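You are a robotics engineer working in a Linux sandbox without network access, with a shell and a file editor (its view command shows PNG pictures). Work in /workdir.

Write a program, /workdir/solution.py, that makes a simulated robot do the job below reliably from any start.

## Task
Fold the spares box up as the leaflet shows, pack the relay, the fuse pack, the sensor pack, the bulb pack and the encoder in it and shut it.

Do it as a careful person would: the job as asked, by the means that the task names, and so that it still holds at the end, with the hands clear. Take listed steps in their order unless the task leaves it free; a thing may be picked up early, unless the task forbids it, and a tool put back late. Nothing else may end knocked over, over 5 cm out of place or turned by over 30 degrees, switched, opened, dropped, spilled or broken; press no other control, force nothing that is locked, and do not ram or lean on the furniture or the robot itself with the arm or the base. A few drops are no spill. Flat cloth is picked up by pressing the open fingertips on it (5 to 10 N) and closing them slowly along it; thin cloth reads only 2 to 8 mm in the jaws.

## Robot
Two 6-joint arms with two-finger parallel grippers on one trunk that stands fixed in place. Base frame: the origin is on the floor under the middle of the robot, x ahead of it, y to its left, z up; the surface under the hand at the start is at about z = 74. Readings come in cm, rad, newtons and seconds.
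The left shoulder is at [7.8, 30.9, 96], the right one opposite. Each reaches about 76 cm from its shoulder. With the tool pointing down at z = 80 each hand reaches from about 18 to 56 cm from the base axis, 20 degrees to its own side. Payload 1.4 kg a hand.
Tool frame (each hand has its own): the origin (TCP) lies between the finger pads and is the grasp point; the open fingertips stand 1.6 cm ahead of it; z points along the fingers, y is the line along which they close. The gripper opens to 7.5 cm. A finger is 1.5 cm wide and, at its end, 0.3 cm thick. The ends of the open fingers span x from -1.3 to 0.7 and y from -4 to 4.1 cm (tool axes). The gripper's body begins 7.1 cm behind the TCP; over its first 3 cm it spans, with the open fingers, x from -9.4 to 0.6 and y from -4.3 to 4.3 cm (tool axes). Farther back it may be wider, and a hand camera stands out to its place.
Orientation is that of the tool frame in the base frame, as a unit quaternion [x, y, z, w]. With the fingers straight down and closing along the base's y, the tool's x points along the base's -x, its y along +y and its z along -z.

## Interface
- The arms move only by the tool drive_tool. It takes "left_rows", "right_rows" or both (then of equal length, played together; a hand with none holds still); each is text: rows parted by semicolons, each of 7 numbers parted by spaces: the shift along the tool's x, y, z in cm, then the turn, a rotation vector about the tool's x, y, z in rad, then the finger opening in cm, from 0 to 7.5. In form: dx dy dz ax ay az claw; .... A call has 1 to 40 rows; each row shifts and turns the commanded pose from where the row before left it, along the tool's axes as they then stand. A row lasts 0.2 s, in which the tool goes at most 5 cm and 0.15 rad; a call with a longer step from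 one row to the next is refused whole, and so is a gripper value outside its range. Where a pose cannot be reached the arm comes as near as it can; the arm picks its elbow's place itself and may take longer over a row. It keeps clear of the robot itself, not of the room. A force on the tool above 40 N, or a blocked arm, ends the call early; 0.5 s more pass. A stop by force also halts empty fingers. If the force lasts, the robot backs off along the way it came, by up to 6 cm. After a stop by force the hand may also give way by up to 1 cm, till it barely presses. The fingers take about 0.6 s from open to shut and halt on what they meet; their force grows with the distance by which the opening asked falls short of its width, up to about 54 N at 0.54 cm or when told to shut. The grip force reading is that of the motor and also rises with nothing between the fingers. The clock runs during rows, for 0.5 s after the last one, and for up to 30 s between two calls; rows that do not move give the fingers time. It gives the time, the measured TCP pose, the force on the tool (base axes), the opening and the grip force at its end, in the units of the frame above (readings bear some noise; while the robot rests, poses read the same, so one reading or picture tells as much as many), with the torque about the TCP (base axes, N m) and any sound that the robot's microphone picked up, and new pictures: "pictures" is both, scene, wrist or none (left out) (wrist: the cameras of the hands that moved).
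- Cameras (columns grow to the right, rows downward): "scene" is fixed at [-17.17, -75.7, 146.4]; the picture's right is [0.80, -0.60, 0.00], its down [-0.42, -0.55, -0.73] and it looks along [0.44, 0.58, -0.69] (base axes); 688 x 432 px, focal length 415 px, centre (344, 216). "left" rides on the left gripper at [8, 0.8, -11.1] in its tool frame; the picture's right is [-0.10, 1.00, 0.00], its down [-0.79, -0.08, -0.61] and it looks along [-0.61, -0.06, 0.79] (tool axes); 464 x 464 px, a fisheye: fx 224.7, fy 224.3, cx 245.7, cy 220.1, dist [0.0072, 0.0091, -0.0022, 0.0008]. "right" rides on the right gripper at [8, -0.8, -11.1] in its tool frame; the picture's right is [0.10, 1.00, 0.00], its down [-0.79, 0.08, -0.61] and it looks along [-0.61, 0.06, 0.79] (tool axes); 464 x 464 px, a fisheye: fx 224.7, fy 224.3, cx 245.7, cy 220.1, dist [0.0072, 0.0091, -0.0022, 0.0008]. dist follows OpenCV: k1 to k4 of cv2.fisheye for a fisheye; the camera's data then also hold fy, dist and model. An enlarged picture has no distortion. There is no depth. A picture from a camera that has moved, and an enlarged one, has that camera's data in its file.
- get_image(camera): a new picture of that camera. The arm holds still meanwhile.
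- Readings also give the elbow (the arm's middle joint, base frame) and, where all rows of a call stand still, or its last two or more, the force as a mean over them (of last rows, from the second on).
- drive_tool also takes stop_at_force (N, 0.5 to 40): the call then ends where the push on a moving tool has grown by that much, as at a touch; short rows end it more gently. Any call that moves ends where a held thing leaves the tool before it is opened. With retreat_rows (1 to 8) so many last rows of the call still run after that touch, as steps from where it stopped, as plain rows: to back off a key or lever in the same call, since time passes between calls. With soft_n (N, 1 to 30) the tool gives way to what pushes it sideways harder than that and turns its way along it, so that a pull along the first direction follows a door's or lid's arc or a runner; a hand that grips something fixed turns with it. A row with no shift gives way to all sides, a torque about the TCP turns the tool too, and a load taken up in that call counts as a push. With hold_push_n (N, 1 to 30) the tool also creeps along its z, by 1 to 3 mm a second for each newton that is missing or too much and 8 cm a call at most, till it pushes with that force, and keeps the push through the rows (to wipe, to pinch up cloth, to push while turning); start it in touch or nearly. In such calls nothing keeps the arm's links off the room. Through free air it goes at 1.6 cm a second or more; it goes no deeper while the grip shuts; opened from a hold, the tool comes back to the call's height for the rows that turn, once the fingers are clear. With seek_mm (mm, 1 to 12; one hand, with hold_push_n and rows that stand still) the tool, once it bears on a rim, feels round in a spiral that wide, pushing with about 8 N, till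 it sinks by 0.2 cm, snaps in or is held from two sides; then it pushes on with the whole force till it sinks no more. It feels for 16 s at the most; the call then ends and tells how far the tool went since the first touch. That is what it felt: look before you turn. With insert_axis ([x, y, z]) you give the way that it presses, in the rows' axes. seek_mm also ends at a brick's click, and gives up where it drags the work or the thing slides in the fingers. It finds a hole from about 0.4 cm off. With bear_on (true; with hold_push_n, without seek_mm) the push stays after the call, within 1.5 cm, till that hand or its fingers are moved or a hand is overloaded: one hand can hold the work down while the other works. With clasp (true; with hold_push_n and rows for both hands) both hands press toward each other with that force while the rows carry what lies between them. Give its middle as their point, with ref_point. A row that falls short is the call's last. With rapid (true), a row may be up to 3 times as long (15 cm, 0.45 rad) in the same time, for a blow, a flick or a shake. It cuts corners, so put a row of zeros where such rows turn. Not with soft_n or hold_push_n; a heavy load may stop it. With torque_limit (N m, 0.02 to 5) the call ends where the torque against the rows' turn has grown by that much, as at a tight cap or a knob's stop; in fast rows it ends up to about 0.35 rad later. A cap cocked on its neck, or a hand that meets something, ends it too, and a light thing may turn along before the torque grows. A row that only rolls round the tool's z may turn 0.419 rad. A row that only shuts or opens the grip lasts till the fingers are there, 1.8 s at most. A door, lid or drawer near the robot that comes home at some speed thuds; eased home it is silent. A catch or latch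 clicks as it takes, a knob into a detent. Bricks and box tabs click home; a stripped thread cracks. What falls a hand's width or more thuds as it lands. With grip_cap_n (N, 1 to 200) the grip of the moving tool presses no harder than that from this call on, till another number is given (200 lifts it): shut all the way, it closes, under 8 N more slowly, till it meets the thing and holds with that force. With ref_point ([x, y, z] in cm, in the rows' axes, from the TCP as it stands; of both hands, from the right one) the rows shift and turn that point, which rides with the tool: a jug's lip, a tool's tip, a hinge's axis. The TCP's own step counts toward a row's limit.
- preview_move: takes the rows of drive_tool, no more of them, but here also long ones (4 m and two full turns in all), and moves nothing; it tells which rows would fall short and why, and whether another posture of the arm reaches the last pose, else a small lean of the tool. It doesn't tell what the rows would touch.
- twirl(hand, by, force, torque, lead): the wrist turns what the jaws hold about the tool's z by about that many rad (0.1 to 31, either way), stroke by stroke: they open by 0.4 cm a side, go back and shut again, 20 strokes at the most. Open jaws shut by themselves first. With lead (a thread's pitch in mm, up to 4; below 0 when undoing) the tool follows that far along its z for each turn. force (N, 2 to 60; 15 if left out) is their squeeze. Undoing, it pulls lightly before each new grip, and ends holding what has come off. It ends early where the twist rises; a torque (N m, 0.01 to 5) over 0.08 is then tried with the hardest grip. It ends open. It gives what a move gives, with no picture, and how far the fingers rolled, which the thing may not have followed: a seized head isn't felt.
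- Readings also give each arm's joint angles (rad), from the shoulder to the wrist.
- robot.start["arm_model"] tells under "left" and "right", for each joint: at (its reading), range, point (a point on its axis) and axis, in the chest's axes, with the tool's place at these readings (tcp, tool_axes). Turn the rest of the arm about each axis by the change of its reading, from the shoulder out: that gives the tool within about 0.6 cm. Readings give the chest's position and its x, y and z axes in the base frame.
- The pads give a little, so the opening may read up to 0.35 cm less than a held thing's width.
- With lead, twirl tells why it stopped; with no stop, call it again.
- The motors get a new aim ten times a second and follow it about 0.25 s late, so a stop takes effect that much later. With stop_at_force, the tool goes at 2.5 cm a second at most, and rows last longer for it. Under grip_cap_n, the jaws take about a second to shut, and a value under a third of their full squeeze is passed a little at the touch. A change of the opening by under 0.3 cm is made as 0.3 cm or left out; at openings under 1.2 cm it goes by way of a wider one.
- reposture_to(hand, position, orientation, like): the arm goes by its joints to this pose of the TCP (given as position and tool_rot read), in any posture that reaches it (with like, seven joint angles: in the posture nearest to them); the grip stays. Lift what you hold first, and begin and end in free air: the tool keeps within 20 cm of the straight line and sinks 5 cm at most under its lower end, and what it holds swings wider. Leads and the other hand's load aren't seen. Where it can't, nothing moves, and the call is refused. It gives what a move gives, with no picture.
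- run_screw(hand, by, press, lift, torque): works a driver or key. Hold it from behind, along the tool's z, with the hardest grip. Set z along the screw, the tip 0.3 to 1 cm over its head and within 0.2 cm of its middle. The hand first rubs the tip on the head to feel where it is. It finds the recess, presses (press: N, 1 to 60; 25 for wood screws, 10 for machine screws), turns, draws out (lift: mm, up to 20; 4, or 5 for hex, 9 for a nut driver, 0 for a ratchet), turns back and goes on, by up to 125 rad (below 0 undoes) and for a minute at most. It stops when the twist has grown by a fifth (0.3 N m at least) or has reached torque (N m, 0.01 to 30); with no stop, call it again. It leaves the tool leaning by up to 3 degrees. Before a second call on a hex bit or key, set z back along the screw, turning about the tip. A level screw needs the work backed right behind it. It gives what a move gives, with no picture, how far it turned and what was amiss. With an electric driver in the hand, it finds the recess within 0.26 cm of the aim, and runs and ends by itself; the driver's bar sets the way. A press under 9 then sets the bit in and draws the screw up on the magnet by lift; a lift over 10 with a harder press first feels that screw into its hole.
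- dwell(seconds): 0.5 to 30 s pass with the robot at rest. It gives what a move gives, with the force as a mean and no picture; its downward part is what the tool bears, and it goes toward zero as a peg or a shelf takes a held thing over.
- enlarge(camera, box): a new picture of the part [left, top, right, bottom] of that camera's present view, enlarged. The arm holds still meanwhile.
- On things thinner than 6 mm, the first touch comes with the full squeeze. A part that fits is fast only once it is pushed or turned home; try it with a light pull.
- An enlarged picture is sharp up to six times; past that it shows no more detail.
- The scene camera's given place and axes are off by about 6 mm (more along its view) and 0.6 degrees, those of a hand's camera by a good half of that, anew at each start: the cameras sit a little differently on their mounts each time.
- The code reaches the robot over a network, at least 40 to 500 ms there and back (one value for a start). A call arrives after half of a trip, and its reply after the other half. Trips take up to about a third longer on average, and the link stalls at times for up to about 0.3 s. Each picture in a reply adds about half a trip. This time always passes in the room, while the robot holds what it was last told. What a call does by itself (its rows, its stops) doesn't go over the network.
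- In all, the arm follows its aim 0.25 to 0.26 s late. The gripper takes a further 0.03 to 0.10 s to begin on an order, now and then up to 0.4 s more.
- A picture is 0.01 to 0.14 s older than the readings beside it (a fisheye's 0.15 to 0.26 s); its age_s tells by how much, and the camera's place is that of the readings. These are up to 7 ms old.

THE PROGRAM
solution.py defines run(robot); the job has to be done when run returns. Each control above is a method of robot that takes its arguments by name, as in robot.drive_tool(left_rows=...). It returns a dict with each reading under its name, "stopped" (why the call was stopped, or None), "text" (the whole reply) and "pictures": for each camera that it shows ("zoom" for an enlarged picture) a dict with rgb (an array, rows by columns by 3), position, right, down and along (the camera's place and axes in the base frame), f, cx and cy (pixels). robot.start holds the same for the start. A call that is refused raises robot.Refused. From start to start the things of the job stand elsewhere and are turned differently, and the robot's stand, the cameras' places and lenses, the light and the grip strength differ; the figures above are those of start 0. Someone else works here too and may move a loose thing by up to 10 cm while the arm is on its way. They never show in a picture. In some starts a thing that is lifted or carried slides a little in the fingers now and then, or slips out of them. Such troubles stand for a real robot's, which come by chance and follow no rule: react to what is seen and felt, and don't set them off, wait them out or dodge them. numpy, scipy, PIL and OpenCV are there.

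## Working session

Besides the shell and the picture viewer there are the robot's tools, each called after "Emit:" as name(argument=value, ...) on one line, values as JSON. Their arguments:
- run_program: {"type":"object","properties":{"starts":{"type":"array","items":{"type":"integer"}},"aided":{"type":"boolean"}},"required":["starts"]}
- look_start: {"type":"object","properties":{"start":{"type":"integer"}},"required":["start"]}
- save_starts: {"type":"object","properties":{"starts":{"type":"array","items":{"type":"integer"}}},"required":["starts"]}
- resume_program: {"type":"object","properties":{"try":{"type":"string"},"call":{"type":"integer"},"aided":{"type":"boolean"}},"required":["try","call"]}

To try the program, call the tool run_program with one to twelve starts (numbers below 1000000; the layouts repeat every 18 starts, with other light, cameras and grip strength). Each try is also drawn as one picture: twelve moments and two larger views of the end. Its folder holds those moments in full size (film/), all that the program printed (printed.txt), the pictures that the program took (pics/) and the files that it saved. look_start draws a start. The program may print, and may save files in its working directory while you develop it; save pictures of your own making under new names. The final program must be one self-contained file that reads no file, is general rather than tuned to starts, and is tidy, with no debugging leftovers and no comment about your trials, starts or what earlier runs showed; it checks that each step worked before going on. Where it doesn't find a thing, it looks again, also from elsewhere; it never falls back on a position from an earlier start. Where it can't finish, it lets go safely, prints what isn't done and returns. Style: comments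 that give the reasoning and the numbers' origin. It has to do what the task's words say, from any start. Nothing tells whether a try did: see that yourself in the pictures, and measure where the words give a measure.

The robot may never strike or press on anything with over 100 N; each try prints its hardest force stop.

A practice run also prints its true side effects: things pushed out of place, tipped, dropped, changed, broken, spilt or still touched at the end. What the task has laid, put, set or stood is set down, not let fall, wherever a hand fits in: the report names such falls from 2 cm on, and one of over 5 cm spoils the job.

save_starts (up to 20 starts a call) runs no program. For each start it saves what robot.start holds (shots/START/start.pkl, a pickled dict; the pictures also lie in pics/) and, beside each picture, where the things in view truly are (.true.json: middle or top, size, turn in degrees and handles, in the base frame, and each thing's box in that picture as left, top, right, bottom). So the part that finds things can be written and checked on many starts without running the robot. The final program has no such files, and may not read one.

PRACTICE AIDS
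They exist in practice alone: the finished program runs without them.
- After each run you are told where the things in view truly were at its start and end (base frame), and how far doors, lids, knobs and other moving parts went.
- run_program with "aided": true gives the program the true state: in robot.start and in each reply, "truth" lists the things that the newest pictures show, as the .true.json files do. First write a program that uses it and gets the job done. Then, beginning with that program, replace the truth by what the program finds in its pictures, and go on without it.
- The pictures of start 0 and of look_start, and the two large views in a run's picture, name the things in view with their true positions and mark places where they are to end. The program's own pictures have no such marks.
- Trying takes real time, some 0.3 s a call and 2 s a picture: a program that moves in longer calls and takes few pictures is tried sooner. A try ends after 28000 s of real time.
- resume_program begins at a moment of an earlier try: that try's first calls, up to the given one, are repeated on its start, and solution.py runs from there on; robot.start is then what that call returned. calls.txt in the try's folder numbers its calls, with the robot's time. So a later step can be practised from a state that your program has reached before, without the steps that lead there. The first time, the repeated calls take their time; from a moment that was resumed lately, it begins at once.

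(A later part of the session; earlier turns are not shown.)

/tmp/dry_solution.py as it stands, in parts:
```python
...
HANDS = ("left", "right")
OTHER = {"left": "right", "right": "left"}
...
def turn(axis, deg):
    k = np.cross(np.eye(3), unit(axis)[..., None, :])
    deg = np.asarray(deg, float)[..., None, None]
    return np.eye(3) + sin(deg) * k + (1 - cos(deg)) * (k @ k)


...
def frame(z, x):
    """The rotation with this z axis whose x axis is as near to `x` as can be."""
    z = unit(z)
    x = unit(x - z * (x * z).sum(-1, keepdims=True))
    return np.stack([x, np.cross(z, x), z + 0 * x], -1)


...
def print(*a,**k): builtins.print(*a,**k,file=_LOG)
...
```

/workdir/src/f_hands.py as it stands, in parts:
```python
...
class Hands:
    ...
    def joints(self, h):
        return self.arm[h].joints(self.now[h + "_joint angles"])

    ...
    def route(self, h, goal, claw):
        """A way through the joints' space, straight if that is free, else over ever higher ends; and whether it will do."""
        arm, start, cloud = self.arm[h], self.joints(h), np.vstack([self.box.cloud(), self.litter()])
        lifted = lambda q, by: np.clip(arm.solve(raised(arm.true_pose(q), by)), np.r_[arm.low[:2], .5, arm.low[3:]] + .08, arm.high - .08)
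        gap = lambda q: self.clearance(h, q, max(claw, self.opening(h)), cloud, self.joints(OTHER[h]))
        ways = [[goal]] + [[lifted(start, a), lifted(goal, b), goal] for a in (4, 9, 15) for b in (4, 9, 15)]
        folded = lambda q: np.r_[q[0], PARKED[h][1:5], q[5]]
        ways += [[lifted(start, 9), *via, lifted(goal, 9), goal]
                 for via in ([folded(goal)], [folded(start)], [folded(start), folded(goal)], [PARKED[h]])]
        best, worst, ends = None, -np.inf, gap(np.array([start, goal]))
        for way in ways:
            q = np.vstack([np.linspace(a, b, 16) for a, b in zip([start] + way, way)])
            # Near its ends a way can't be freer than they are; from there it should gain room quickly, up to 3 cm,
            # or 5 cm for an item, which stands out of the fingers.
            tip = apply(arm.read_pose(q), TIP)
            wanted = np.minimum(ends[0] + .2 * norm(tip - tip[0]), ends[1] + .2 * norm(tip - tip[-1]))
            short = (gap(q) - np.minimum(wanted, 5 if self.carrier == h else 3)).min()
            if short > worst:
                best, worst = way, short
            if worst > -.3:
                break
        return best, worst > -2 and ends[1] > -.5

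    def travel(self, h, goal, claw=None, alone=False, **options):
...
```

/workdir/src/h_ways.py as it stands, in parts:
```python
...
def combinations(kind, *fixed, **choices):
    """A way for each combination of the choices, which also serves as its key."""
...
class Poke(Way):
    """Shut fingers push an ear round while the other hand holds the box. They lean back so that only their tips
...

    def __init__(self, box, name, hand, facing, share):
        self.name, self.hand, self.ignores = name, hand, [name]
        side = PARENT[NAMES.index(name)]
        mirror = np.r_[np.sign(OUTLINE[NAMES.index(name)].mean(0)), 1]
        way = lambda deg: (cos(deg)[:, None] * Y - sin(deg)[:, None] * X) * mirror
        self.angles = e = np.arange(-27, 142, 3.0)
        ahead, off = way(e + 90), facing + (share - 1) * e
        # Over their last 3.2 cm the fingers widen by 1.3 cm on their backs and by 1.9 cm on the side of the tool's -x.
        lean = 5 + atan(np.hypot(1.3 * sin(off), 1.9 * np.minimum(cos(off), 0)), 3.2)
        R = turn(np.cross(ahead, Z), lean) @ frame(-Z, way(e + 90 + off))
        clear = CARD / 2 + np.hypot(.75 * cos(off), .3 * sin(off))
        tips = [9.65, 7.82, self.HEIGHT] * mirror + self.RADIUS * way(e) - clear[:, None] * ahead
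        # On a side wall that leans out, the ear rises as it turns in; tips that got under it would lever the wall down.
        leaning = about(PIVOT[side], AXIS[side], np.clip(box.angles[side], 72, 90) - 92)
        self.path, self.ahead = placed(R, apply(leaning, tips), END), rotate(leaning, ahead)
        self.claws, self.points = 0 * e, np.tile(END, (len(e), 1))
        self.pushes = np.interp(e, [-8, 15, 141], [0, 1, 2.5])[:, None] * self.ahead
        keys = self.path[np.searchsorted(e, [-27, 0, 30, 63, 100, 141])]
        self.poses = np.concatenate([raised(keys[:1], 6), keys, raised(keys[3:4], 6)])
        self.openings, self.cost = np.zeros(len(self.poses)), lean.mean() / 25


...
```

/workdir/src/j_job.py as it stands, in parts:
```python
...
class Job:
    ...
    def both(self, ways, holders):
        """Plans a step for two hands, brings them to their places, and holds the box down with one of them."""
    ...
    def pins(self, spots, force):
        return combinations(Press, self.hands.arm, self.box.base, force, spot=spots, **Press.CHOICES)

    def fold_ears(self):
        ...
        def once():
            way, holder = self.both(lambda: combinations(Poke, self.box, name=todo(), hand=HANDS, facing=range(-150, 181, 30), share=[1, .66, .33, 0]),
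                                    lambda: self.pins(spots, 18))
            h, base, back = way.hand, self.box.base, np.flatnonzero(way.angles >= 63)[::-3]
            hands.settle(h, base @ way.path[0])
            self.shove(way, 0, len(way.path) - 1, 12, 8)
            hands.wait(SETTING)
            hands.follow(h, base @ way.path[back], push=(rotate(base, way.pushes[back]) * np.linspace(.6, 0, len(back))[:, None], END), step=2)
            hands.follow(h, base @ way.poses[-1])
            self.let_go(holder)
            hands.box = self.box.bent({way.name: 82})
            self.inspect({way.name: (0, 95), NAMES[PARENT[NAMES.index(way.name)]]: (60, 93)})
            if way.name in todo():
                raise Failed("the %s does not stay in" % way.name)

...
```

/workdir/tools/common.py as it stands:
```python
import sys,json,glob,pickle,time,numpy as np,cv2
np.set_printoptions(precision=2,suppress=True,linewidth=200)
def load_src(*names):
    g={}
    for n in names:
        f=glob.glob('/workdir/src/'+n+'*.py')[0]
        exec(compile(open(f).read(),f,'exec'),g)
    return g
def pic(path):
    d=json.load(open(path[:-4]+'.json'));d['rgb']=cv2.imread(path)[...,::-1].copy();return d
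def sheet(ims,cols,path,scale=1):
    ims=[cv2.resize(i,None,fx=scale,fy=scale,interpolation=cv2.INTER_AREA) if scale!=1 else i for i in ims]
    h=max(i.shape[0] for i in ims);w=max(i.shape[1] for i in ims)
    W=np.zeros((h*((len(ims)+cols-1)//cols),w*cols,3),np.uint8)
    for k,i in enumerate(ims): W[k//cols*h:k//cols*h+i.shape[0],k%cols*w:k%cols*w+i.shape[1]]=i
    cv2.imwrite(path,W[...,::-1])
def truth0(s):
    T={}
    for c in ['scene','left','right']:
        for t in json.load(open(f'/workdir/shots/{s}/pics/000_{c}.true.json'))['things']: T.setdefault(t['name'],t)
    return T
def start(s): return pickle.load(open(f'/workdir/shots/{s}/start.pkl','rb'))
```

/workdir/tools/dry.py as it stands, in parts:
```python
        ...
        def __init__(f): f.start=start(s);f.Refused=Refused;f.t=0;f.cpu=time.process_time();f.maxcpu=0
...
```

```bash
cd /workdir && grep -n "class Poke" -A32 src_old/*.py | cut -d- -f3- | cut -c1-200; grep -n "def choose" -B22 -A50 src_old/*.py | cut -d- -f3- | cut -c1-200
```

```text
src_old/h_ways.py:111:class Poke(Way):
    """Shut fingers push an ear round while the other hand holds the box. They lean back so that only their tips
    touch it, low down: a push at its top would tip the side wall in and jam the ear on the card under it, or later
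    bend the wall out. `facing` is the angle from the push to the tool's x at first; the hand follows a share of the turn."""
    RADIUS, HEIGHT = 4.3, 1.7
    END = TIP - .3 * X                 # the middle of the shut fingers' end, which is 1.5 by 0.6 cm

    def __init__(self, name, hand, facing, share):
        self.name, self.hand, self.ignores = name, hand, [name]
        mirror = np.r_[np.sign(OUTLINE[NAMES.index(name)].mean(0)), 1]
        way = lambda deg: (cos(deg)[:, None] * Y - sin(deg)[:, None] * X) * mirror
        self.angles = e = np.arange(-27, 142, 3.0)
        self.ahead, off = way(e + 90), facing + (share - 1) * e
        # Over their last 3.2 cm the fingers widen by 1.3 cm on their backs and by 1.9 cm on the side of the tool's -x.
        lean = 5 + atan(np.hypot(1.3 * sin(off), 1.9 * np.minimum(cos(off), 0)), 3.2)
        R = turn(np.cross(self.ahead, Z), lean) @ frame(-Z, way(e + 90 + off))
        clear = CARD / 2 + np.hypot(.75 * cos(off), .3 * sin(off))
        self.path = placed(R, [9.85, 7.82, self.HEIGHT] * mirror + self.RADIUS * way(e) - clear[:, None] * self.ahead, self.END)
        self.claws, self.points = 0 * e, np.tile(self.END, (len(e), 1))
        self.pushes = np.interp(e, [-8, 15, 141], [0, 1, 2.5])[:, None] * self.ahead
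        keys = self.path[np.searchsorted(e, [-27, 0, 30, 63, 100, 141])]
        self.poses = np.concatenate([raised(keys[:1], 6), keys, raised(keys[3:4], 6)])
        self.openings, self.cost = np.zeros(len(self.poses)), lean.mean() / 25


def bearing(deg):
    """Unit vectors in a crease's frame, at these angles up from the flat panel."""
    return np.stack([cos(deg), 0 * cos(deg), sin(deg)], -1)


def strip(wall, top, up, bend, out):
    """The point `out` cm along the panel beyond a wall and its top, with the wall at `up` and the rest bent by `bend`."""
    return wall * bearing(up) + top * bearing(up + bend / 2) + np.asarray(out)[..., None] * bearing(up + bend)
    def mate(self, way, holders, costs, base):
        """The cheapest holder that keeps 1.5 cm from the working arm, and off the panels that it moves. Holders that
        don't fit at this place at all get an infinite cost."""
        arm, fit = self.hands.arm[OTHER[way.hand]], [k for k in np.argsort(costs) if costs[k] < np.inf and holders[k].hand != way.hand]
        centres, radii = self.hands.arm[way.hand].balls(*(part[:way.shared] for part in self.postures(way, base)))
        centres, radii = centres.reshape(-1, 3), np.tile(radii + 1.5, len(centres))
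        gap = lambda c, r, centres, radii: (cdist(c.reshape(-1, 3), centres) - radii).min(1).reshape(c.shape[:-1]) - r
        still = [n for n, moves in zip(NAMES, CARRIES[NAMES.index(way.name)]) if not moves]
        swept = np.vstack([Box(base, self.box.angles).bent(angles).cloud(still) for angles in way.sweeps] + [np.zeros(3)])
        for first in range(0, len(fit), 100):
            some = np.array(fit[first:first + 100])
            c, r = arm.balls(arm.solve(base @ np.array([holders[k].poses[-1] for k in some])), 0)
            free = gap(c, r, centres, radii).min(1) > 0
            for k in some[free][gap(c[free], r, swept, 0).min(1) > 0][:12]:
                if self.gap(holders[k], base) < .3:
                    costs[k] = np.inf
                    continue
                balls = arm.balls(*self.postures(holders[k], base))
                if gap(*balls, centres, radii).min() > 0 and (not way.shared or gap(*balls, swept, 0).min() > 0):
                    return holders[k]
        return None

src_old/i_plan.py:64:    def choose(self, ways, holders, bases, effort=0):
        """The best way, with a way for the other hand to hold the box if `holders` are given, and the box's place."""
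        cost, second = self.costs(ways, bases) + effort, self.costs(holders, bases)
        for row, way in zip(cost, ways if holders else []):
            row += second[[w.hand != way.hand for w in holders]].min(0, initial=np.inf)
        budget = 2000
        while budget > 0 and np.isfinite(cost).any():
            w, b = np.unravel_index(cost.argmin(), cost.shape)
            cost[w, b], budget = np.inf, budget - 1
            cost[w] += .05                 # so that one hopeless way, or place, doesn't use up all the tries
            cost[:, b] += .02
            if self.gap(ways[w], bases[b]) > .3:
                holder = holders and self.mate(ways[w], holders, second[:, b], bases[b])
                if holder or not holders:
                    return ways[w], holder, bases[b]
                budget -= 20
                cost[w] += .15
        return None

    def places(self):
        """Where the box can be drawn to by a standing wall: the places, the effort and the grip for each."""
        room, box = self.hands.room, self.box
        grips = self.grips()
        grips = [g for g, c in zip(grips, self.costs(grips, box.base[None])) if np.isfinite(c) and self.gap(g, box.base) > .3]
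        if not grips:
            return None
        steps = np.array(list(itertools.product(range(-16, 17, 2), range(-16, 17, 2), range(-48, 49, 8))), float)
        moved = lambda d: pose(turn(Z, heading(box.base) + d[:, 2]), box.base[:3, 3] + d * [1, 1, 0])
        rim = apply(inv(box.base) @ box.panels()[RIM_PANEL[::3]], RIM[::3])
        # The box keeps 1 cm from everything on its way, and its weight stays well on the table.
        least = min(1, room.gap(apply(box.base, rim)).min())
        for point in (np.zeros(3), box.cloud().mean(0) @ box.base[:3, :3] + inv(box.base)[:3, 3]):
            steps = steps[lookup(room.inland, apply(moved(steps), point)) > 4]
        for part in (1, .75, .5, .25):
            steps = steps[room.gap(apply(moved(part * steps)[:, None], rim)).min(1) >= least - (part < 1) * .5]
        cost = np.maximum(self.costs(grips, moved(steps)), self.costs(grips, moved(steps / 2))) + self.costs(grips, box.base[None])
        effort = norm(steps * [1, 1, .3]) / 10 + .2 * cost.min(0)
        return moved(steps), effort, [grips[k] for k in cost.argmin(0)]

    def plan(self, ways, holders=lambda: [], worst=3.0):
        """A way for the step, after drawing the box to a better place if it can't be done well where it is."""
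        for _ in range(3):
            found = self.choose(ways(), holders(), self.box.base[None])
            cost = self.costs(found[:1], self.box.base[None])[0, 0] if found else np.inf
            places = self.places() if cost > worst else None
            better = places and self.choose(ways(), holders(), *places[:2])
            if not better or self.costs(better[:1], better[2][None])[0, 0] > cost - 1:
                break
            self.draw(places[2][norm(places[0] - better[2]).sum(1).argmin()], better[2])
        else:
            found = self.choose(ways(), holders(), self.box.base[None])
```

```bash
cd /workdir/tools && python3 -c "
from common import *
for s in (0,9):
  for n,t in truth0(s).items():
    if 'spares box ' not in n: print(s,n,t.get('centre'),t.get('size'),t.get('yaw'))
"; tail -25 ../runs/045_start0/log.txt | cut -c1-200; grep -E "^draw|^Poke" ../runs/045_start0/log.txt
```

```text
0 spares box [30.9, -22.0, 74.1] [19.3, 16.3, 0.3] 152.0
0 relay [21.5, 12.7, 75.1] [3.6, 2.8, 2.2] -153.0
0 fuse pack [32.7, 5.1, 74.9] [5.5, 3.0, 1.8] -112.0
0 sensor pack [61.0, 5.4, 75.1] [6.6, 3.0, 2.2] 59.0
0 bulb pack [43.4, 2.6, 75.0] [4.8, 3.4, 2.0] -113.0
0 encoder [25.8, 3.2, 75.2] [3.8, 3.8, 2.4] -147.0
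0 heat sink [25.1, 32.0, 75.5] [8.6, 5.6, 3.0] -90.0
9 spares box [45.8, -9.4, 74.1] [19.3, 16.3, 0.3] 157.0
9 relay [65.9, 4.5, 75.1] [3.6, 2.8, 2.2] -47.0
9 fuse pack [39.6, 20.5, 74.9] [5.5, 3.0, 1.8] 161.0
9 sensor pack [52.5, 16.9, 75.1] [6.6, 3.0, 2.2] -106.0
9 bulb pack [61.1, 20.3, 75.0] [4.8, 3.4, 2.0] -158.0
9 encoder [76.1, 13.2, 75.2] [3.8, 3.8, 2.4] -155.0
9 processor fan [40.1, 31.0, 74.7] [5.0, 5.0, 1.5] -90.0
9 processor [51.1, 28.2, 76.0] [3.8, 3.8, 0.4] -90.0
9 heat sink [40.1, 42.0, 75.5] [8.6, 5.6, 3.0] -90.0
9 coin cell [57.1, 28.2, 76.0] [2.0, 2.0, 0.3] -90.0
9 red memory module [50.4, 39.2, 76.4] [13.3, 0.6, 3.2] -90.0
Fold left side right -2.5 -1 0 42 inset 3.64
   [130] STOP stopped in row 19 (right hand): the held thing left the tool; the commanded pose is now the measured one ([-0.2, -0.1, -0.8], [3.2, -1.0, 29.8]) [0.4, -0.1, -0.3] [0.2, -0.2, 2.7]
  look[133 327s] r ok d [0.15 0.95 0.  ] 2.3 at [ 31.2 -23.1] 152 true (30.0, -22.7, 74.1, 150.0, 0) front=2/0 Rside=70/70 Rbe=1/0? Lside=97/71 cpu0.9
Fold left side right -5 -1 0 42 inset 5.31
  look[144 357s] r ok d [-0.13  0.1  -0.02] 0.1 at [ 31.2 -23.3] 152 true (29.9, -22.7, 74.2, 150.0, 0) front=3/0 Rside=70/70 Rbe=1/0? Lside=105/74 cpu1.5
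Fold left side right -5 -1 0 42 inset 5.53
  look[153 385s] r ok d [ 0.01  0.15 -0.  ] 0.2 at [ 31.1 -23.4] 152 true (29.8, -22.8, 74.1, 150.0, 0) front=3/0 Rside=70/70 Rbe=1/0? Lside=106/74 cpu0.9
Fold left side right -5 -1 0 42 inset 5.57
  look[161 412s] r ok d [-0.    0.03 -0.  ] 0.2 at [ 31.1 -23.4] 152 true (29.7, -22.8, 74.1, 151.0, 0) front=3/0 top=1/-0 Rside=69/70 Rbe=1/0? Lside=106/74 cpu1.5
CK 161 sides 412s
Poke left back ear right cost 0.5 holder [-4.   -4.    0.15] 1.6
   [168] STOP stopped in row 20 (left hand): the arm was blocked (hand on something outside); the commanded pose is now the measured one ([1.9, -1.3, 1.5], [-3.5, 0.2, 0.6]) [-5.2, 8.3, 1.9] [0.1, -0.
   [169] STOP stopped in row 18 (left hand): the arm was blocked (hand on something outside); the commanded pose is now the measured one ([-5.2, 8.3, 1.9], [0.1, -0.9, 0.4]) [-2.8, 5.2, 2.1] [0.2, 0.1
   [170] STOP stopped in row 15 (left hand): the arm was blocked (hand on something outside); the commanded pose is now the measured one ([-2.8, 5.2, 2.1], [0.2, 0.1, -0.2]) [-0.9, 0.5, 0.6] [-0.4, 0.
ke, name, hand=HANDS, facing=range(-150, 181, 30), share=[1, .66, .33, 0]),
                  ~~~~~~~~~^^^^^^^^^^^^^^^^^^^^^^^^^^^^^^^^^^^^^^^^^^^^^^^^^^^^^^^^^^^^^^^^^^^^^^^^^^^^^^^^^^^^^^^^^^^^^^^^^^^
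                            lambda: self.pins(corner / 3, [(x, y, .15) for x in (-4, 0, 4) for y in (-4, 0, 4)]))
                            ^^^^^^^^^^^^^^^^^^^^^^^^^^^^^^^^^^^^^^^^^^^^^^^^^^^^^^^^^^^^^^^^^^^^^^^^^^^^^^^^^^^^^
  File "solution.py", line 1247, in both
    self.bear(holder.hand, self.box.base @ raised(holder.poses[1], -.2), holder.point, holder.force, 2.5 * high * self.box.base[:3, 1])
    ~~~~~~~~~^^^^^^^^^^^^^^^^^^^^^^^^^^^^^^^^^^^^^^^^^^^^^^^^^^^^^^^^^^^^^^^^^^^^^^^^^^^^^^^^^^^^^^^^^^^^^^^^^^^^^^^^^^^^^^^^^^^^^^^^^^
  File "solution.py", line 1204, in bear
    raise Failed("the %s hand can't bear on the card" % h)
<run_path>.Failed: the left hand can't bear on the card

Poke left back ear right cost 0.5 holder [-4.   -4.    0.15] 1.6
```

View /workdir/start0/pics/000_scene.png

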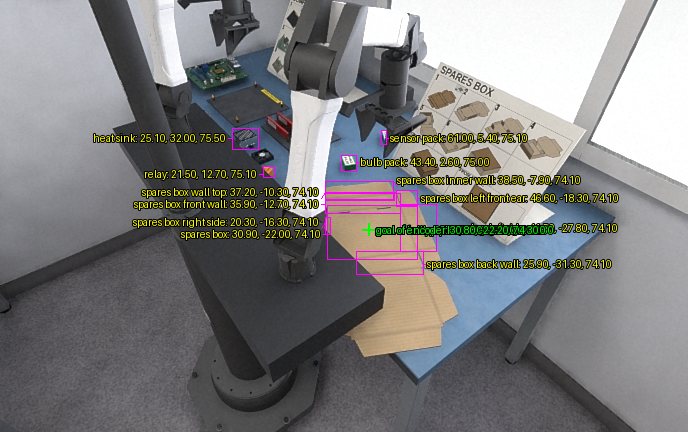

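```bash
cd /workdir && for f in runs/0[234]*_start{0,7,14,15}/log.txt; do [ -f $f ] && grep -H -B3 -E "^Poke right back ear|right back ear" $f | cut -c1-230; done | tail -30; for s in $(seq 0 17); do python3 - <<EOF
import sys;sys.path.insert(0,'tools')
from common import *
T=truth0($s);print($s,T['spares box']['centre'],T['spares box']['yaw'],[(n,T[n]['centre'][:2]) for n in ('heat sink','processor fan') if n in T])
EOF
done
```

```text
runs/045_start14/log.txt-draw left side right 3 1 0 [ 39.57 -27.07] -167
runs/045_start14/log.txt-  look[109 284s] r ok d [ 0.06 -0.25 -0.01] 0.1 at [ 27.5 -26.8] -175 true (28.6, -26.7, 74.2, -175.0, 0) Lside=74/73 Lfe=-0/-1 Lbe=88/88 cpu0.1
runs/045_start14/log.txt-  look[117 295s] r ok d [ 0.46  0.44 -0.04] 1.1 at [ 39.4 -27.5] -166 true (40.7, -26.9, 74.2, -167.0, 0) Rside=-2/-0? Lside=76/83 Lbe=88/88 cpu0.1
runs/045_start14/log.txt:Poke right back ear right cost 0.7 holder [0.   0.   0.15] 1.5
0 [30.9, -22.0, 74.1] 152.0 [('heat sink', [25.1, 32.0])]
1 [40.8, -22.2, 74.1] -155.0 [('processor fan', [30.1, 21.0])]
2 [48.9, -5.0, 74.1] -155.0 [('heat sink', [45.1, 47.0])]
3 [39.9, -5.3, 74.1] 159.0 [('processor fan', [35.1, 36.0])]
4 [48.2, -28.6, 74.1] 163.0 [('heat sink', [35.1, 27.0]), ('processor fan', [35.1, 16.0])]
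5 [37.7, -9.3, 74.1] -167.0 [('processor fan', [25.1, 26.0])]
6 [41.3, -9.2, 74.1] -175.0 [('processor fan', [30.1, 31.0])]
7 [31.1, -15.5, 74.1] 151.0 [('processor fan', [25.1, 26.0])]
8 [35.7, -8.8, 74.1] -158.0 [('processor fan', [30.1, 31.0])]
9 [45.8, -9.4, 74.1] 157.0 [('heat sink', [40.1, 42.0]), ('processor fan', [40.1, 31.0])]
10 [49.5, -7.0, 74.1] 172.0 [('processor fan', [30.1, 31.0])]
11 [44.3, -16.5, 74.1] -178.0 [('processor fan', [40.1, 26.0])]
12 [45.9, -13.4, 74.1] -152.0 [('heat sink', [40.1, 37.0]), ('processor fan', [40.1, 26.0])]
13 [49.1, -21.6, 74.1] 160.0 [('heat sink', [40.1, 32.0])]
14 [30.5, -26.2, 74.1] -179.0 [('processor fan', [30.1, 16.0])]
15 [30.9, -26.5, 74.1] 154.0 [('processor fan', [25.1, 16.0])]
16 [44.1, -20.2, 74.1] 150.0 [('processor fan', [40.1, 16.0])]
17 [39.9, -12.5, 74.1] 154.0 [('processor fan', [30.1, 31.0])]
```

```bash
cd /workdir && python3 - <<'EOF'
s=open('src/h_ways.py').read()
s=s.replace('''bend the wall out. `facing` is the angle from the push to the tool's x at first; the hand follows a share of the turn."""''','''bend the wall out. `facing` is the angle from the push to the tool's x at first; the hand follows a share of the turn.
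    Where room is short it starts with only a `part` of its lean, since the first degrees take little force."""''')
s=s.replace("def __init__(self, box, name, hand, facing, share):","def __init__(self, box, name, hand, facing, share, part):")
s=s.replace("R = turn(np.cross(ahead, Z), lean) @ frame(-Z, way(e + 90 + off))","R = turn(np.cross(ahead, Z), lean * np.interp(e, [0, 33], [part, 1])) @ frame(-Z, way(e + 90 + off))")
s=s.replace("np.zeros(len(self.poses)), lean.mean() / 25","np.zeros(len(self.poses)), lean.mean() / 25 + 1.5 * (1 - part)")
open('src/h_ways.py','w').write(s)
s=open('src/j_job.py').read()
s=s.replace("""            way, holder = self.both(lambda: combinations(Poke, self.box, name=todo(), hand=HANDS, facing=range(-150, 181, 30), share=[1, .66, .33, 0]),
                                    lambda: self.pins(spots, 18))""","""            way, holder = self.both(lambda: combinations(Poke, self.box, name=todo(), **Poke.CHOICES), lambda: self.pins(spots, 18))""")
open('src/j_job.py','w').write(s)
s=open('src/h_ways.py').read()
s=s.replace("    RADIUS, HEIGHT = 4.3, 1.7\n","    CHOICES = dict(hand=HANDS, facing=range(-150, 181, 30), share=[1, .66, .33, 0], part=[1, .35])\n    RADIUS, HEIGHT = 4.3, 1.7\n")
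open('src/h_ways.py','w').write(s)
EOF
cd tools; export OMP_NUM_THREADS=1 OPENBLAS_NUM_THREADS=1; time python3 dry.py
```

```text
045_start0 Failed('there is no free way for the left hand') t=358 maxcpu 7 draws 2 carries 3 rakes 0 fails 1 room 0
045_start1 Failed('the sensor pack is out of reach') t=1065 maxcpu 4 draws 6 carries 5 rakes 0 fails 10 room 1
045_start2 Failed("the hands can't get to the box") t=453 maxcpu 3 draws 3 carries 1 rakes 0 fails 8 room 0
045_start4 ok t=1010 maxcpu 3 draws 5 carries 7 rakes 0 fails 0 room 0
045_start6 ok t=986 maxcpu 4 draws 4 carries 7 rakes 0 fails 0 room 0
045_start9 Failed("the hands can't get to the box") t=788 maxcpu 5 draws 6 carries 0 rakes 0 fails 6 room 0
045_start11 Failed('there is no free way for the right hand') t=963 maxcpu 5 draws 8 carries 5 rakes 0 fails 3 room 0
045_start14 Failed('the bulb pack is out of reach') t=1068 maxcpu 5 draws 5 carries 8 rakes 0 fails 10 room 0
036_start3 ok t=1012 maxcpu 4 draws 5 carries 8 rakes 0 fails 0 room 0
036_start5 Failed('there is no free way for the right hand') t=1065 maxcpu 4 draws 5 carries 5 rakes 10 fails 10 room 0
036_start8 ok t=947 maxcpu 3 draws 2 carries 6 rakes 0 fails 1 room 0
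036_start17 Failed("the box can't be made out") t=190 maxcpu 3 draws 0 carries 0 rakes 0 fails 1 room 0
real	2m44.442s
user	5m20.763s
sys	0m4.752s
```

```bash
cd /workdir/tools; cat > dl.sh <<'EOF'
#!/bin/bash
for r in "$@"; do echo "#### $r"; grep -v -E "^    goal|holder at|seen off|width|put off|\^\^|~~|   cpu |^CK|^Traceback|^relay|^fuse|^sensor|^bulb|^encoder" /tmp/dry/*_start$r/log.txt | sed -E "s/'//g; s/^  File.*line ([0-9]+), in (.*)/    @\2/" | uniq -c | cut -c6-170; done
EOF
chmod +x dl.sh; ./dl.sh 0 17 2 9
```

```text
#### 0
 1 box [ 31.2 -21.3] 153.13147817910797
 1 ===== folding the sides up
 1 (Fold, left side, 0, 49, right, -1, 0) None cost 1.8
 1 (Fold, left side, 0, 42, right, -1, 0) None cost 1.5
 1 (Fold, right side, -5, 35, right, 1, 15) None cost 3.7
 1 (Fold, right side, -5, 35, right, 1, 15) None cost 3.1
 1 ===== easing the front strips edge up
 1 (Fold, top, 2, 49, right, 1, 15) None cost 2.4
 1 ===== turning the ears in
 1 (Poke, left back ear, right, -30, 0, 1) (Press, (4, -4, 0.15), left, 15, 0, 0) cost 4.8
 1   plan: here None there 5.4 (Poke, right front ear, left, 90, 0.33, 1)
 1 carry fuse pack (Carry, left, 0, 0, 3) [32.24  5.57] -> [55. 15.]
 1 carry bulb pack (Carry, left, 0, 0, 3) [43.05  3.56] -> [47.5 10. ]
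 1 draw (Hold, left side, right, 3, -1, 0, 0.0, 2.2) [ 33.7 -13.8] 133
 1 (Poke, right front ear, left, 90, 0.33, 1) (Press, (0, 0, 0.15), right, 15, 16, 45) cost 3.0
 1   plan: here None there 7.7 (Poke, left front ear, left, 60, 0, 0.35)
 1 carry encoder (Carry, left, 0, 15, 3) [25.42  3.69] -> [57.5 25. ]
 1 draw (Hold, left side, right, 3, -1, 0, 0.0, 2.2) [31.22 -8.79] -177
 1    FAILED there is no free way for the left hand
 1 is no free way for the left hand
 1 
 1 During handling of the above exception, another exception occurred:
 1 
 1     @one
 1     try: G.proceed(job,first,last);H.retire();out=ok
 1     @proceed
 1     step()
 1     @fold_ears
 1     self.until(lambda: not todo(), once, lambda: self.inspect({n: (0, 95) for n in todo()}), 8)
 1     @until
 1     review()
 1     @<lambda>
 1     self.until(lambda: not todo(), once, lambda: self.inspect({n: (0, 95) for n in todo()}), 8)
 1     @inspect
 1     h = self.hands.vantage(apply(self.box.base, [(x, y, 3) for x in (-11, 11) for y in (-11, 0, 14)]), apply(self.box.base, eye), used)
 1     @vantage
 1     self.park(OTHER[h])
 1     @park
 1     self.travel(h, PARKED[h], alone=alone)
 1     @travel
 1     raise Failed("there is no free way for the %s hand" % h)
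 1 Failed: there is no free way for the left hand
 1 
#### 17
 1 box [ 38.82 -12.54] 153.4685539202539
 1 ===== folding the sides up
 1 (Fold, right side, 5, 42, right, 1, 0) None cost 2.2
 1 (Fold, right side, 5, 42, right, 1, 0) None cost 1.5
 1 (Fold, left side, 5, 49, right, -1, 0) None cost 2.4
 1 (Fold, left side, 5, 42, right, -1, 0) None cost 2.2
 1 ===== easing the front strips edge up
 1 (Fold, top, 2, 42, left, 1, -15) None cost 3.6
 1 ===== turning the ears in
 1 (Poke, right front ear, left, 120, 0, 0.35) (Press, (-4, 4, 0.15), right, 0, 0, 0) cost 4.0
 1    FAILED the box cant be made out
 1     @until
 1     step()
 1     @once
 1     self.inspect({way.name: (0, 95), NAMES[PARENT[NAMES.index(way.name)]]: (60, 93)})
 1     @inspect
 1     raise Failed("the box cant be made out")
 1 Failed: the box cant be made out
 1 
 1 During handling of the above exception, another exception occurred:
 1 
 1     @one
 1     try: G.proceed(job,first,last);H.retire();out=ok
 1     @proceed
 1     step()
 1     @fold_ears
 1     self.until(lambda: not todo(), once, lambda: self.inspect({n: (0, 95) for n in todo()}), 8)
 1     @until
 1     review()
 1     @<lambda>
 1     self.until(lambda: not todo(), once, lambda: self.inspect({n: (0, 95) for n in todo()}), 8)
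 1     @inspect
 1     raise Failed("the box cant be made out")
 1 Failed: the box cant be made out
 1 
#### 2
 1 box [50.35 -5.58] -156.13757652457915
 1 ===== folding the sides up
 1 (Fold, right side, -5, 49, left, -1, 30) None cost 4.0
 1 (Fold, right side, -5, 42, left, -1, 30) None cost 3.5
 1   plan: here None there 4.0 (Fold, left side, -5, 49, left, 1, -15)
 1 carry fuse pack (Carry, left, 0, 0, 3) [49.39 18.82] -> [40.  32.5]
 1 draw (Hold, right side, right, 3, -1, 0, 0.0, 2.2) [42.85 -8.08] -126
 1 (Fold, left side, -5, 49, left, 1, -15) None cost 2.9
 1 (Fold, left side, -5, 42, left, 1, -15) None cost 2.3
 1 ===== easing the front strips edge up
 1   plan: here None there 3.1 (Fold, top, 2, 49, right, 1, 0)
 1 draw (Hold, right side, right, 3, -1, 0, 0.0, 2.2) [ 45.35 -13.08] -146
 1 (Fold, top, 2, 49, right, 1, 0) None cost 2.0
 1 ===== turning the ears in
 1 (Poke, right front ear, left, 0, 0, 0.35) (Press, (4, 0, 0.15), right, 0, 16, 0) cost 4.7
 1    FAILED there is no free way for the left hand
 1 (Poke, right front ear, left, -30, 0, 1) (Press, (0, 0, 0.15), right, 15, 32, 0) cost 5.3
 1    FAILED there is no free way for the left hand
 1 (Poke, right front ear, left, -30, 0, 0.35) (Press, (0, 0, 0.15), right, 15, 32, 0) cost 5.3
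 1    FAILED there is no free way for the left hand
 1 (Poke, right back ear, right, 90, 0.33, 1) (Press, (0, -10.5, 0.15), left, 0, 0, -90) cost 4.5
 1 (Poke, right front ear, left, -30, 0.33, 0.35) (Press, (4, 4, 0.15), right, 0, 16, 0) cost 6.0
 1   plan: here None there 4.2 (Poke, left front ear, left, 0, 0, 1)
 1 draw (Hold, right side, right, 3, -1, 0, 0.0, 2.2) [ 40.35 -10.58] -126
 1 (Poke, left front ear, left, 0, 0, 1) (Press, (0, 0, 0.15), right, 0, 16, 0) cost 3.0
 5    FAILED the hands cant get to the box
 1     @one
 1     try: G.proceed(job,first,last);H.retire();out=ok
 1     @proceed
 1     step()
 1     @fold_ears
 1     self.until(lambda: not todo(), once, lambda: self.inspect({n: (0, 95) for n in todo()}), 8)
 1     @until
 1     step()
 1     @once
 1     way, holder = self.both(lambda: combinations(Poke, self.box, name=todo(), **Poke.CHOICES), lambda: self.pins(spots, 18))
 1     @both
 1     way, holder = self.plan(ways, holders)
 1     @plan
 1     raise Failed("the hands cant get to the box")
 1 Failed: the hands cant get to the box
 1 
#### 9
 1 box [ 44.95 -10.35] 155.61778709673627
 1 ===== folding the sides up
 1 (Fold, right side, 5, 42, right, 1, -15) None cost 2.7
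 1 (Fold, right side, 5, 42, right, 1, -15) None cost 2.0
 1   plan: here 5.3 there 2.5 (Fold, left side, 5, 49, right, -1, 0)
 1 draw (Hold, right side, right, 3, 1, 0, 0.0, 2.2) [ 37.45 -10.35] 136
 1 (Fold, left side, 5, 49, right, -1, 0) None cost 1.6
 1 (Fold, left side, 5, 42, right, -1, 0) None cost 1.3
 1 ===== easing the front strips edge up
 1 (Fold, top, 2, 49, left, 1, -15) None cost 3.2
 1 ===== turning the ears in
 1 (Poke, right front ear, left, 90, 0.33, 1) (Press, (-4, 4, 0.15), right, 0, 0, 45) cost 3.2
 1 (Poke, left back ear, right, -30, 0.33, 1) (Press, (4, -4, 0.15), left, 0, 0, 0) cost 3.6
 1   plan: here None there 6.1 (Poke, right back ear, left, 180, 0, 1)
 1 draw (Hold, right side, left, 0, 1, 0, 0.0, 2.2) [39.95 -7.86] 96
 1 (Poke, right back ear, left, 180, 0, 1) (Press, (-4, -4, 0.15), right, 0, 32, -45) cost 4.8
 1   plan: here None there 4.9 (Poke, left front ear, right, 30, 0.66, 1)
 1 draw (Hold, left side, right, 3, -1, 0, 0.0, 2.2) [39.95 -5.35] 76
 1 (Poke, left front ear, right, 30, 0.66, 1) (Press, (4, 4, 0.15), left, 0, 0, -90) cost 3.4
 1 ===== raising the front wall and locking it over the ears
 1   plan: here None there 4.8 (Roll, -2, -50, right, -1, 30)
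 1 draw (Hold, left side, right, -3, -1, 0, 0.0, 2.2) [37.44 -0.36] 46
 1 (Roll, -2, -50, right, -1, 30) (Hold, right side, left, 3, 1, -12, 18.0, 2.2) cost 3.7
 1 (Roll, -2, -50, right, -1, 30) (Hold, right side, left, 3, 1, -12, 18.0, 2.2) cost 3.5
 1 (Seat, right, -4, 1, 0) None cost 1.4
 1 ===== folding the lids wings and flap up
 1   plan: here None there 3.9 (Fold, left wing, -1.5, 49, right, -1, 0)
 1 draw (Hold, left side, right, 3, -1, 0, 0.0, 2.2) [ 49.94 -17.86] 96
 1 (Fold, left wing, -3.0, 49, right, -1, 0) None cost 1.4
 1 (Fold, left wing, -1.5, 42, right, -1, 0) None cost 1.0
 1 (Fold, right wing, -3.0, 49, right, 1, 0) None cost 1.3
 1 (Fold, right wing, -3.0, 42, right, 1, 0) None cost 1.1
 1   plan: here None there 3.2 (Fold, flap, -5, 49, right, 1, 0)
 1 draw (Hold, left side, right, 3, -1, 0, 0.0, 2.2) [ 52.44 -20.36] 46
 1 (Fold, flap, -5, 49, right, 1, 0) None cost 1.7
 1 (Fold, flap, -5, 42, right, 1, 0) None cost 1.3
 1 ===== raising the lid
 6    FAILED the hands cant get to the box
 1     @one
 1     try: G.proceed(job,first,last);H.retire();out=ok
 1     @proceed
 1     step()
 1     @raise_lid
 1     self.until(lambda: self.edge()[2] >= 4.8, once, review)
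 1     @until
 1     step()
 1     @once
 1     way, holder = self.both(lambda: combinations(Raise, self.box, name=["flap", "right wing", "left wing"], station=[-2, 0, 2], **Astride.CHOICES),
 1                             lambda: self.planner.grips(force=16.0, height=2.9, stations=(-4, -2)))
 1     @both
 1     way, holder = self.plan(ways, holders)
 1     @plan
 1     raise Failed("the hands cant get to the box")
 1 Failed: the hands cant get to the box
 1 
```

```bash
cd /workdir && python3 - <<'EOF'
s=open('src/f_hands.py').read()
s=s.replace("""        return best, worst > -2 and ends[1] > -.5
""","""        if not (worst > -2 and ends[1] > -.5): print("    route", h, "worst %.1f" % worst, ends, start, goal, self.joints(OTHER[h]))  # dbg
        return best, worst > -2 and ends[1] > -.5
""")
open('src/f_hands.py','w').write(s)
EOF
cd tools; export OMP_NUM_THREADS=1 OPENBLAS_NUM_THREADS=1; python3 dry.py 045_start0 045_start2 045_start11 036_start5; ./dl.sh 0 2 11 5 | grep -E "####|route|FAILED" -B1 | cut -c1-200; ./dl.sh 1 14 5 | grep -A14 packing
```

```text
045_start0 Failed('there is no free way for the left hand') t=358 maxcpu 7 draws 2 carries 3 rakes 0 fails 1 room 0
045_start2 Failed("the hands can't get to the box") t=453 maxcpu 3 draws 3 carries 1 rakes 0 fails 8 room 0
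045_start11 Failed('there is no free way for the right hand') t=965 maxcpu 5 draws 8 carries 5 rakes 0 fails 3 room 0
036_start5 Failed('there is no free way for the right hand') t=1066 maxcpu 4 draws 5 carries 5 rakes 10 fails 10 room 0
#### 0
--
 1 (Poke, left back ear, right, -30, 0, 1) (Press, (4, -4, 0.15), left, 15, 0, 0) cost 4.8
 1     route left worst -6.4 [ 5.01 -2.22] [ 0.5 -0.2  1.7  1.2  0.  -0. ] [-1.12  1.02  0.91  0.89 -0.03 -0.03] [0.45 0.82 1.37 1.16 0.18 0.93]
--
 1 draw (Hold, left side, right, 3, -1, 0, 0.0, 2.2) [31.22 -8.79] -177
 2     route left worst -2.0 [1.5  5.01] [-0.12  0.99  0.91  0.93  0.   -0.13] [ 0.5 -0.2  1.7  1.2  0.   0. ] [-0.9 -0.2  1.7  1.2 -0.   0. ]
 1    FAILED there is no free way for the left hand
 2     route left worst -2.0 [1.5  5.01] [-0.12  0.99  0.91  0.93  0.   -0.13] [ 0.5 -0.2  1.7  1.2  0.   0. ] [-0.9 -0.2  1.7  1.2 -0.   0. ]
--
 1 
#### 2
--
 1 (Poke, right front ear, left, 0, 0, 0.35) (Press, (4, 0, 0.15), right, 0, 16, 0) cost 4.7
 1     route left worst -2.1 [5.07 1.12] [ 0.5 -0.2  1.7  1.2  0.  -0. ] [-1.16  0.99  0.99  1.31  0.05  1.41] [ 0.31  0.77  1.44  1.01  0.27 -0.15]
 1    FAILED there is no free way for the left hand
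 1 (Poke, right front ear, left, -30, 0, 1) (Press, (0, 0, 0.15), right, 15, 32, 0) cost 5.3
 1     route left worst -2.6 [5.07 2.37] [ 0.5 -0.2  1.7  1.2  0.  -0. ] [-1.14  1.13  0.72  1.44  0.06  0.9 ] [ 0.21  0.77  1.51  0.73  0.58 -0.14]
 1    FAILED there is no free way for the left hand
 1 (Poke, right front ear, left, -30, 0, 0.35) (Press, (0, 0, 0.15), right, 15, 32, 0) cost 5.3
 1     route left worst -2.2 [5.07 2.5 ] [ 0.5 -0.2  1.7  1.2  0.  -0. ] [-1.12  1.05  0.86  1.33  0.01  0.92] [ 0.21  0.77  1.51  0.73  0.58 -0.14]
 1    FAILED there is no free way for the left hand
 1 (Poke, right back ear, right, 90, 0.33, 1) (Press, (0, -10.5, 0.15), left, 0, 0, -90) cost 4.5
 1     route left worst -0.7 [ 5.07 -5.18] [ 0.5 -0.2  1.7  1.2  0.  -0. ] [-0.69  0.97  1.05  1.21 -0.02 -1.45] [ 0.76  0.47  1.64  0.98 -0.49 -1.53]
--
 1 (Poke, left front ear, left, 0, 0, 1) (Press, (0, 0, 0.15), right, 0, 16, 0) cost 3.0
 5    FAILED the hands cant get to the box
--
 1 
#### 11
--
 1 carry sensor pack (Carry, right, 0, 30, 3) [48.5  11.88] -> [ 50. -45.]
 2     route right worst -2.5 [3.74 4.81] [ 0.76  1.11  0.74  0.74  0.09 -0.12] [-0.38  0.56  1.74  0.33  0.2  -0.32] [ 0.5 -0.2  1.7  1.2  0.  -0. ]
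 1    FAILED there is no free way for the right hand
 1 carry sensor pack (Carry, right, 0, 30, 1.6) [48.5  11.87] -> [ 50. -45.]
 2     route right worst -2.5 [3.74 4.81] [ 0.76  1.11  0.74  0.74  0.09 -0.12] [-0.38  0.56  1.74  0.33  0.2  -0.32] [ 0.5 -0.2  1.7  1.2  0.  -0. ]
 1    FAILED there is no free way for the right hand
 1 carry sensor pack (Carry, right, 0, 30, 3) [48.5  11.87] -> [ 50. -45.]
 2     route right worst -2.5 [3.74 4.81] [ 0.76  1.11  0.74  0.74  0.09 -0.12] [-0.38  0.56  1.74  0.33  0.2  -0.32] [ 0.5 -0.2  1.7  1.2  0.  -0. ]
 1    FAILED there is no free way for the right hand
--
 1 
#### 5
--
 1 (Poke, right back ear, right, 90, 0.33, 0.35) (Press, (-4, -4, 0.15), left, 0, 0, -90) cost 5.0
 1     route left worst -0.5 [ 4.97 -3.95] [ 0.5 -0.2  1.7  1.2  0.  -0. ] [-0.82  0.91  1.17  1.07 -0.02 -1.4 ] [ 0.89  0.39  1.83  1.03 -0.31 -1.35]
--
 1 (Poke, left back ear, right, 0, 0.33, 1) (Press, (0, -4, 0.15), left, 0, 0, -45) cost 3.0
 1     route left worst 0.0 [ 4.97 -6.71] [ 0.5 -0.2  1.7  1.2  0.  -0. ] [-0.89  0.9   1.18  1.07 -0.02 -0.64] [ 0.51  0.63  1.64  0.88  0.01 -0.88]
--
 1 rake sensor pack (Rake, right, 0, 16, 0, 35) [20.4  14.12]
 2     route right worst -0.6 [ 5.22 -0.58] [-0.9 -0.2  1.7  1.2 -0.   0. ] [ 1.16  1.14  0.66  1.37  0.29 -0.21] [ 0.5 -0.2  1.7  1.2  0.  -0. ]
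 1    FAILED there is no free way for the right hand
 1 rake sensor pack (Rake, right, 0, 16, 0, 35) [20.4  14.12]
 2     route right worst -0.6 [ 5.22 -0.58] [-0.9 -0.2  1.7  1.2 -0.   0. ] [ 1.16  1.14  0.66  1.37  0.29 -0.21] [ 0.5 -0.2  1.7  1.2  0.  -0. ]
 1    FAILED there is no free way for the right hand
 1 rake sensor pack (Rake, right, 0, 16, 0, 35) [20.4  14.12]
 2     route right worst -0.6 [ 5.22 -0.58] [-0.9 -0.2  1.7  1.2 -0.   0. ] [ 1.16  1.14  0.66  1.37  0.29 -0.21] [ 0.5 -0.2  1.7  1.2  0.  -0. ]
 1    FAILED there is no free way for the right hand
 1 rake sensor pack (Rake, right, 0, 16, 0, 35) [20.4  14.12]
 2     route right worst -0.6 [ 5.22 -0.58] [-0.9 -0.2  1.7  1.2 -0.   0. ] [ 1.16  1.14  0.66  1.37  0.29 -0.21] [ 0.5 -0.2  1.7  1.2  0.  -0. ]
 1    FAILED there is no free way for the right hand
 1 rake sensor pack (Rake, right, 0, 16, 0, 35) [20.4  14.12]
 2     route right worst -0.6 [ 5.22 -0.58] [-0.9 -0.2  1.7  1.2 -0.   0. ] [ 1.16  1.14  0.66  1.37  0.29 -0.21] [ 0.5 -0.2  1.7  1.2  0.  -0. ]
 1    FAILED there is no free way for the right hand
 1 rake sensor pack (Rake, right, 0, 16, 0, 35) [20.4  14.12]
 2     route right worst -0.6 [ 5.22 -0.58] [-0.9 -0.2  1.7  1.2 -0.   0. ] [ 1.16  1.14  0.66  1.37  0.29 -0.21] [ 0.5 -0.2  1.7  1.2  0.  -0. ]
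 1    FAILED there is no free way for the right hand
 1 rake sensor pack (Rake, right, 0, 16, 0, 35) [20.4  14.12]
 2     route right worst -0.6 [ 5.22 -0.58] [-0.9 -0.2  1.7  1.2 -0.   0. ] [ 1.16  1.14  0.66  1.37  0.29 -0.21] [ 0.5 -0.2  1.7  1.2  0.  -0. ]
 1    FAILED there is no free way for the right hand
 1 rake sensor pack (Rake, right, 0, 16, 0, 35) [20.4  14.12]
 2     route right worst -0.6 [ 5.22 -0.58] [-0.9 -0.2  1.7  1.2 -0.   0. ] [ 1.16  1.14  0.66  1.37  0.29 -0.21] [ 0.5 -0.2  1.7  1.2  0.  -0. ]
 1    FAILED there is no free way for the right hand
 1 rake sensor pack (Rake, right, 0, 16, 0, 35) [20.4  14.12]
 2     route right worst -0.6 [ 5.22 -0.58] [-0.9 -0.2  1.7  1.2 -0.   0. ] [ 1.16  1.14  0.66  1.37  0.29 -0.21] [ 0.5 -0.2  1.7  1.2  0.  -0. ]
 1    FAILED there is no free way for the right hand
 1 rake sensor pack (Rake, right, 0, 16, 0, 35) [20.4  14.12]
 2     route right worst -0.6 [ 5.22 -0.58] [-0.9 -0.2  1.7  1.2 -0.   0. ] [ 1.16  1.14  0.66  1.37  0.29 -0.21] [ 0.5 -0.2  1.7  1.2  0.  -0. ]
 1    FAILED there is no free way for the right hand
 1 ===== packing the items
 1   plan: here None there 4.9 (Shut, -2.5, -42, right, -1, 0)
 1 draw (Hold, right side, right, 3, 1, 0, 0.0, 2.2) [ 38.32 -14.  ] 156
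 1 (Shut, -2.5, -42, right, -1, 0) (Press, (2.5, -7.82, 4.85), left, 15, -16, -45) cost 4.3
 1 carry fuse pack (Carry, right, 0, 0, 3) [26.56 11.  ] -> [5.   4.15]
 1 carry bulb pack (Carry, left, 0, 0, 3) [51.53  8.58] -> [ 5.  -3.3]
 1 carry encoder (Carry, left, 0, 30, 3) [50.94  1.29] -> [ 0.  -3.8]
 1 carry relay (Carry, right, 0, 15, 3) [36.73 10.31] -> [-5.   5.1]
10    FAILED the sensor pack is out of reach
 1     @one
 1     try: G.proceed(job,first,last);H.retire();out=ok
 1     @proceed
 1     step()
 1     @<lambda>
 1     ("packing the items", lambda: (self.plan(*self.shutting()), self.pack())),
 1     @pack
 1     self.until(lambda: not hands.loose, once, lambda: (self.inspect(), self.seek(moving[-1])), 10)
 1     @until
 1     step()
 1     @once
 1     self.carry(item, *found[:2], goals[found[2]]) if found else self.rake(item)
 1     @rake
 1     raise Failed("the %s is out of reach" % item.name)
 1 Failed: the sensor pack is out of reach
 1 
#### 14
 1 box [ 29.34 -26.47] -178.9646466597792
 1 ===== folding the sides up
 1 (Fold, left side, -5, 42, right, -1, -15) None cost 3.0
--
 1 ===== packing the items
 1 (Shut, -2.5, -34, right, -1, 0) (Press, (2.5, -7.82, 4.85), left, 15, -16, -45) cost 5.5
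 1 carry sensor pack (Carry, left, 0, -15, 3) [22.5 37.5] -> [ 0.  -2.4]
 1 carry fuse pack (Carry, left, 0, -15, 3) [22.5 12.5] -> [5.   4.15]
 1 carry encoder (Carry, right, 0, 15, 3) [ 55.39 -12.6 ] -> [0. 5.]
 1 carry relay (Carry, left, 0, -30, 3) [22.21  3.18] -> [27.5  0. ]
 1 carry relay (Carry, right, 0, 0, 3) [27.49  0.  ] -> [-5.   5.1]
10    FAILED the bulb pack is out of reach
 1     @one
 1     try: G.proceed(job,first,last);H.retire();out=ok
 1     @proceed
 1     step()
 1     @<lambda>
 1     ("packing the items", lambda: (self.plan(*self.shutting()), self.pack())),
 1     @pack
 1     self.until(lambda: not hands.loose, once, lambda: (self.inspect(), self.seek(moving[-1])), 10)
 1     @until
 1     step()
 1     @once
 1     self.carry(item, *found[:2], goals[found[2]]) if found else self.rake(item)
 1     @rake
 1     raise Failed("the %s is out of reach" % item.name)
 1 Failed: the bulb pack is out of reach
 1 
#### 5
 1 box [38.19 -8.95] -166.6972077059162
 1 ===== folding the sides up
 1 (Fold, right side, 5, 28, right, -1, 0) None cost 2.8
--
 1 ===== packing the items
 1 (Shut, 2.5, -42, right, -1, 15) (Press, (0, -7.82, 4.85), left, 30, -16, -45) cost 5.0
 1 carry fuse pack (Carry, left, 0, 15, 3) [32.99 15.12] -> [ 5.   -2.95]
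 1 carry bulb pack (Carry, left, 0, 40, 1.6) [46.39 16.45] -> [5.  4.5]
 1 carry encoder (Carry, left, 0, 15, 3) [55.5  15.77] -> [ 0.  -3.8]
 1 carry relay (Carry, left, 0, 30, 3) [57.5 27.5] -> [-5.  -3.9]
 1 rake sensor pack (Rake, right, 0, 16, 0, 35) [20.4  14.12]
 2     route right worst -0.6 [ 5.22 -0.58] [-0.9 -0.2  1.7  1.2 -0.   0. ] [ 1.16  1.14  0.66  1.37  0.29 -0.21] [ 0.5 -0.2  1.7  1.2  0.  -0. ]
 1    FAILED there is no free way for the right hand
 1 rake sensor pack (Rake, right, 0, 16, 0, 35) [20.4  14.12]
 2     route right worst -0.6 [ 5.22 -0.58] [-0.9 -0.2  1.7  1.2 -0.   0. ] [ 1.16  1.14  0.66  1.37  0.29 -0.21] [ 0.5 -0.2  1.7  1.2  0.  -0. ]
 1    FAILED there is no free way for the right hand
 1 rake sensor pack (Rake, right, 0, 16, 0, 35) [20.4  14.12]
 2     route right worst -0.6 [ 5.22 -0.58] [-0.9 -0.2  1.7  1.2 -0.   0. ] [ 1.16  1.14  0.66  1.37  0.29 -0.21] [ 0.5 -0.2  1.7  1.2  0.  -0. ]
 1    FAILED there is no free way for the right hand
--
 1     ("packing the items", lambda: (self.plan(*self.shutting()), self.pack())),
 1     @pack
 1     self.until(lambda: not hands.loose, once, lambda: (self.inspect(), self.seek(moving[-1])), 10)
 1     @until
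 1     step()
 1     @once
 1     self.carry(item, *found[:2], goals[found[2]]) if found else self.rake(item)
 1     @rake
 1     self.hover(way, item.T)
 1     @hover
 1     hands.travel(h, goal, claw, alone, **{} if hands.carrier else {"grip_cap_n": 200})
 1     @travel
 1     raise Failed("there is no free way for the %s hand" % h)
 1 Failed: there is no free way for the right hand
 1 
```

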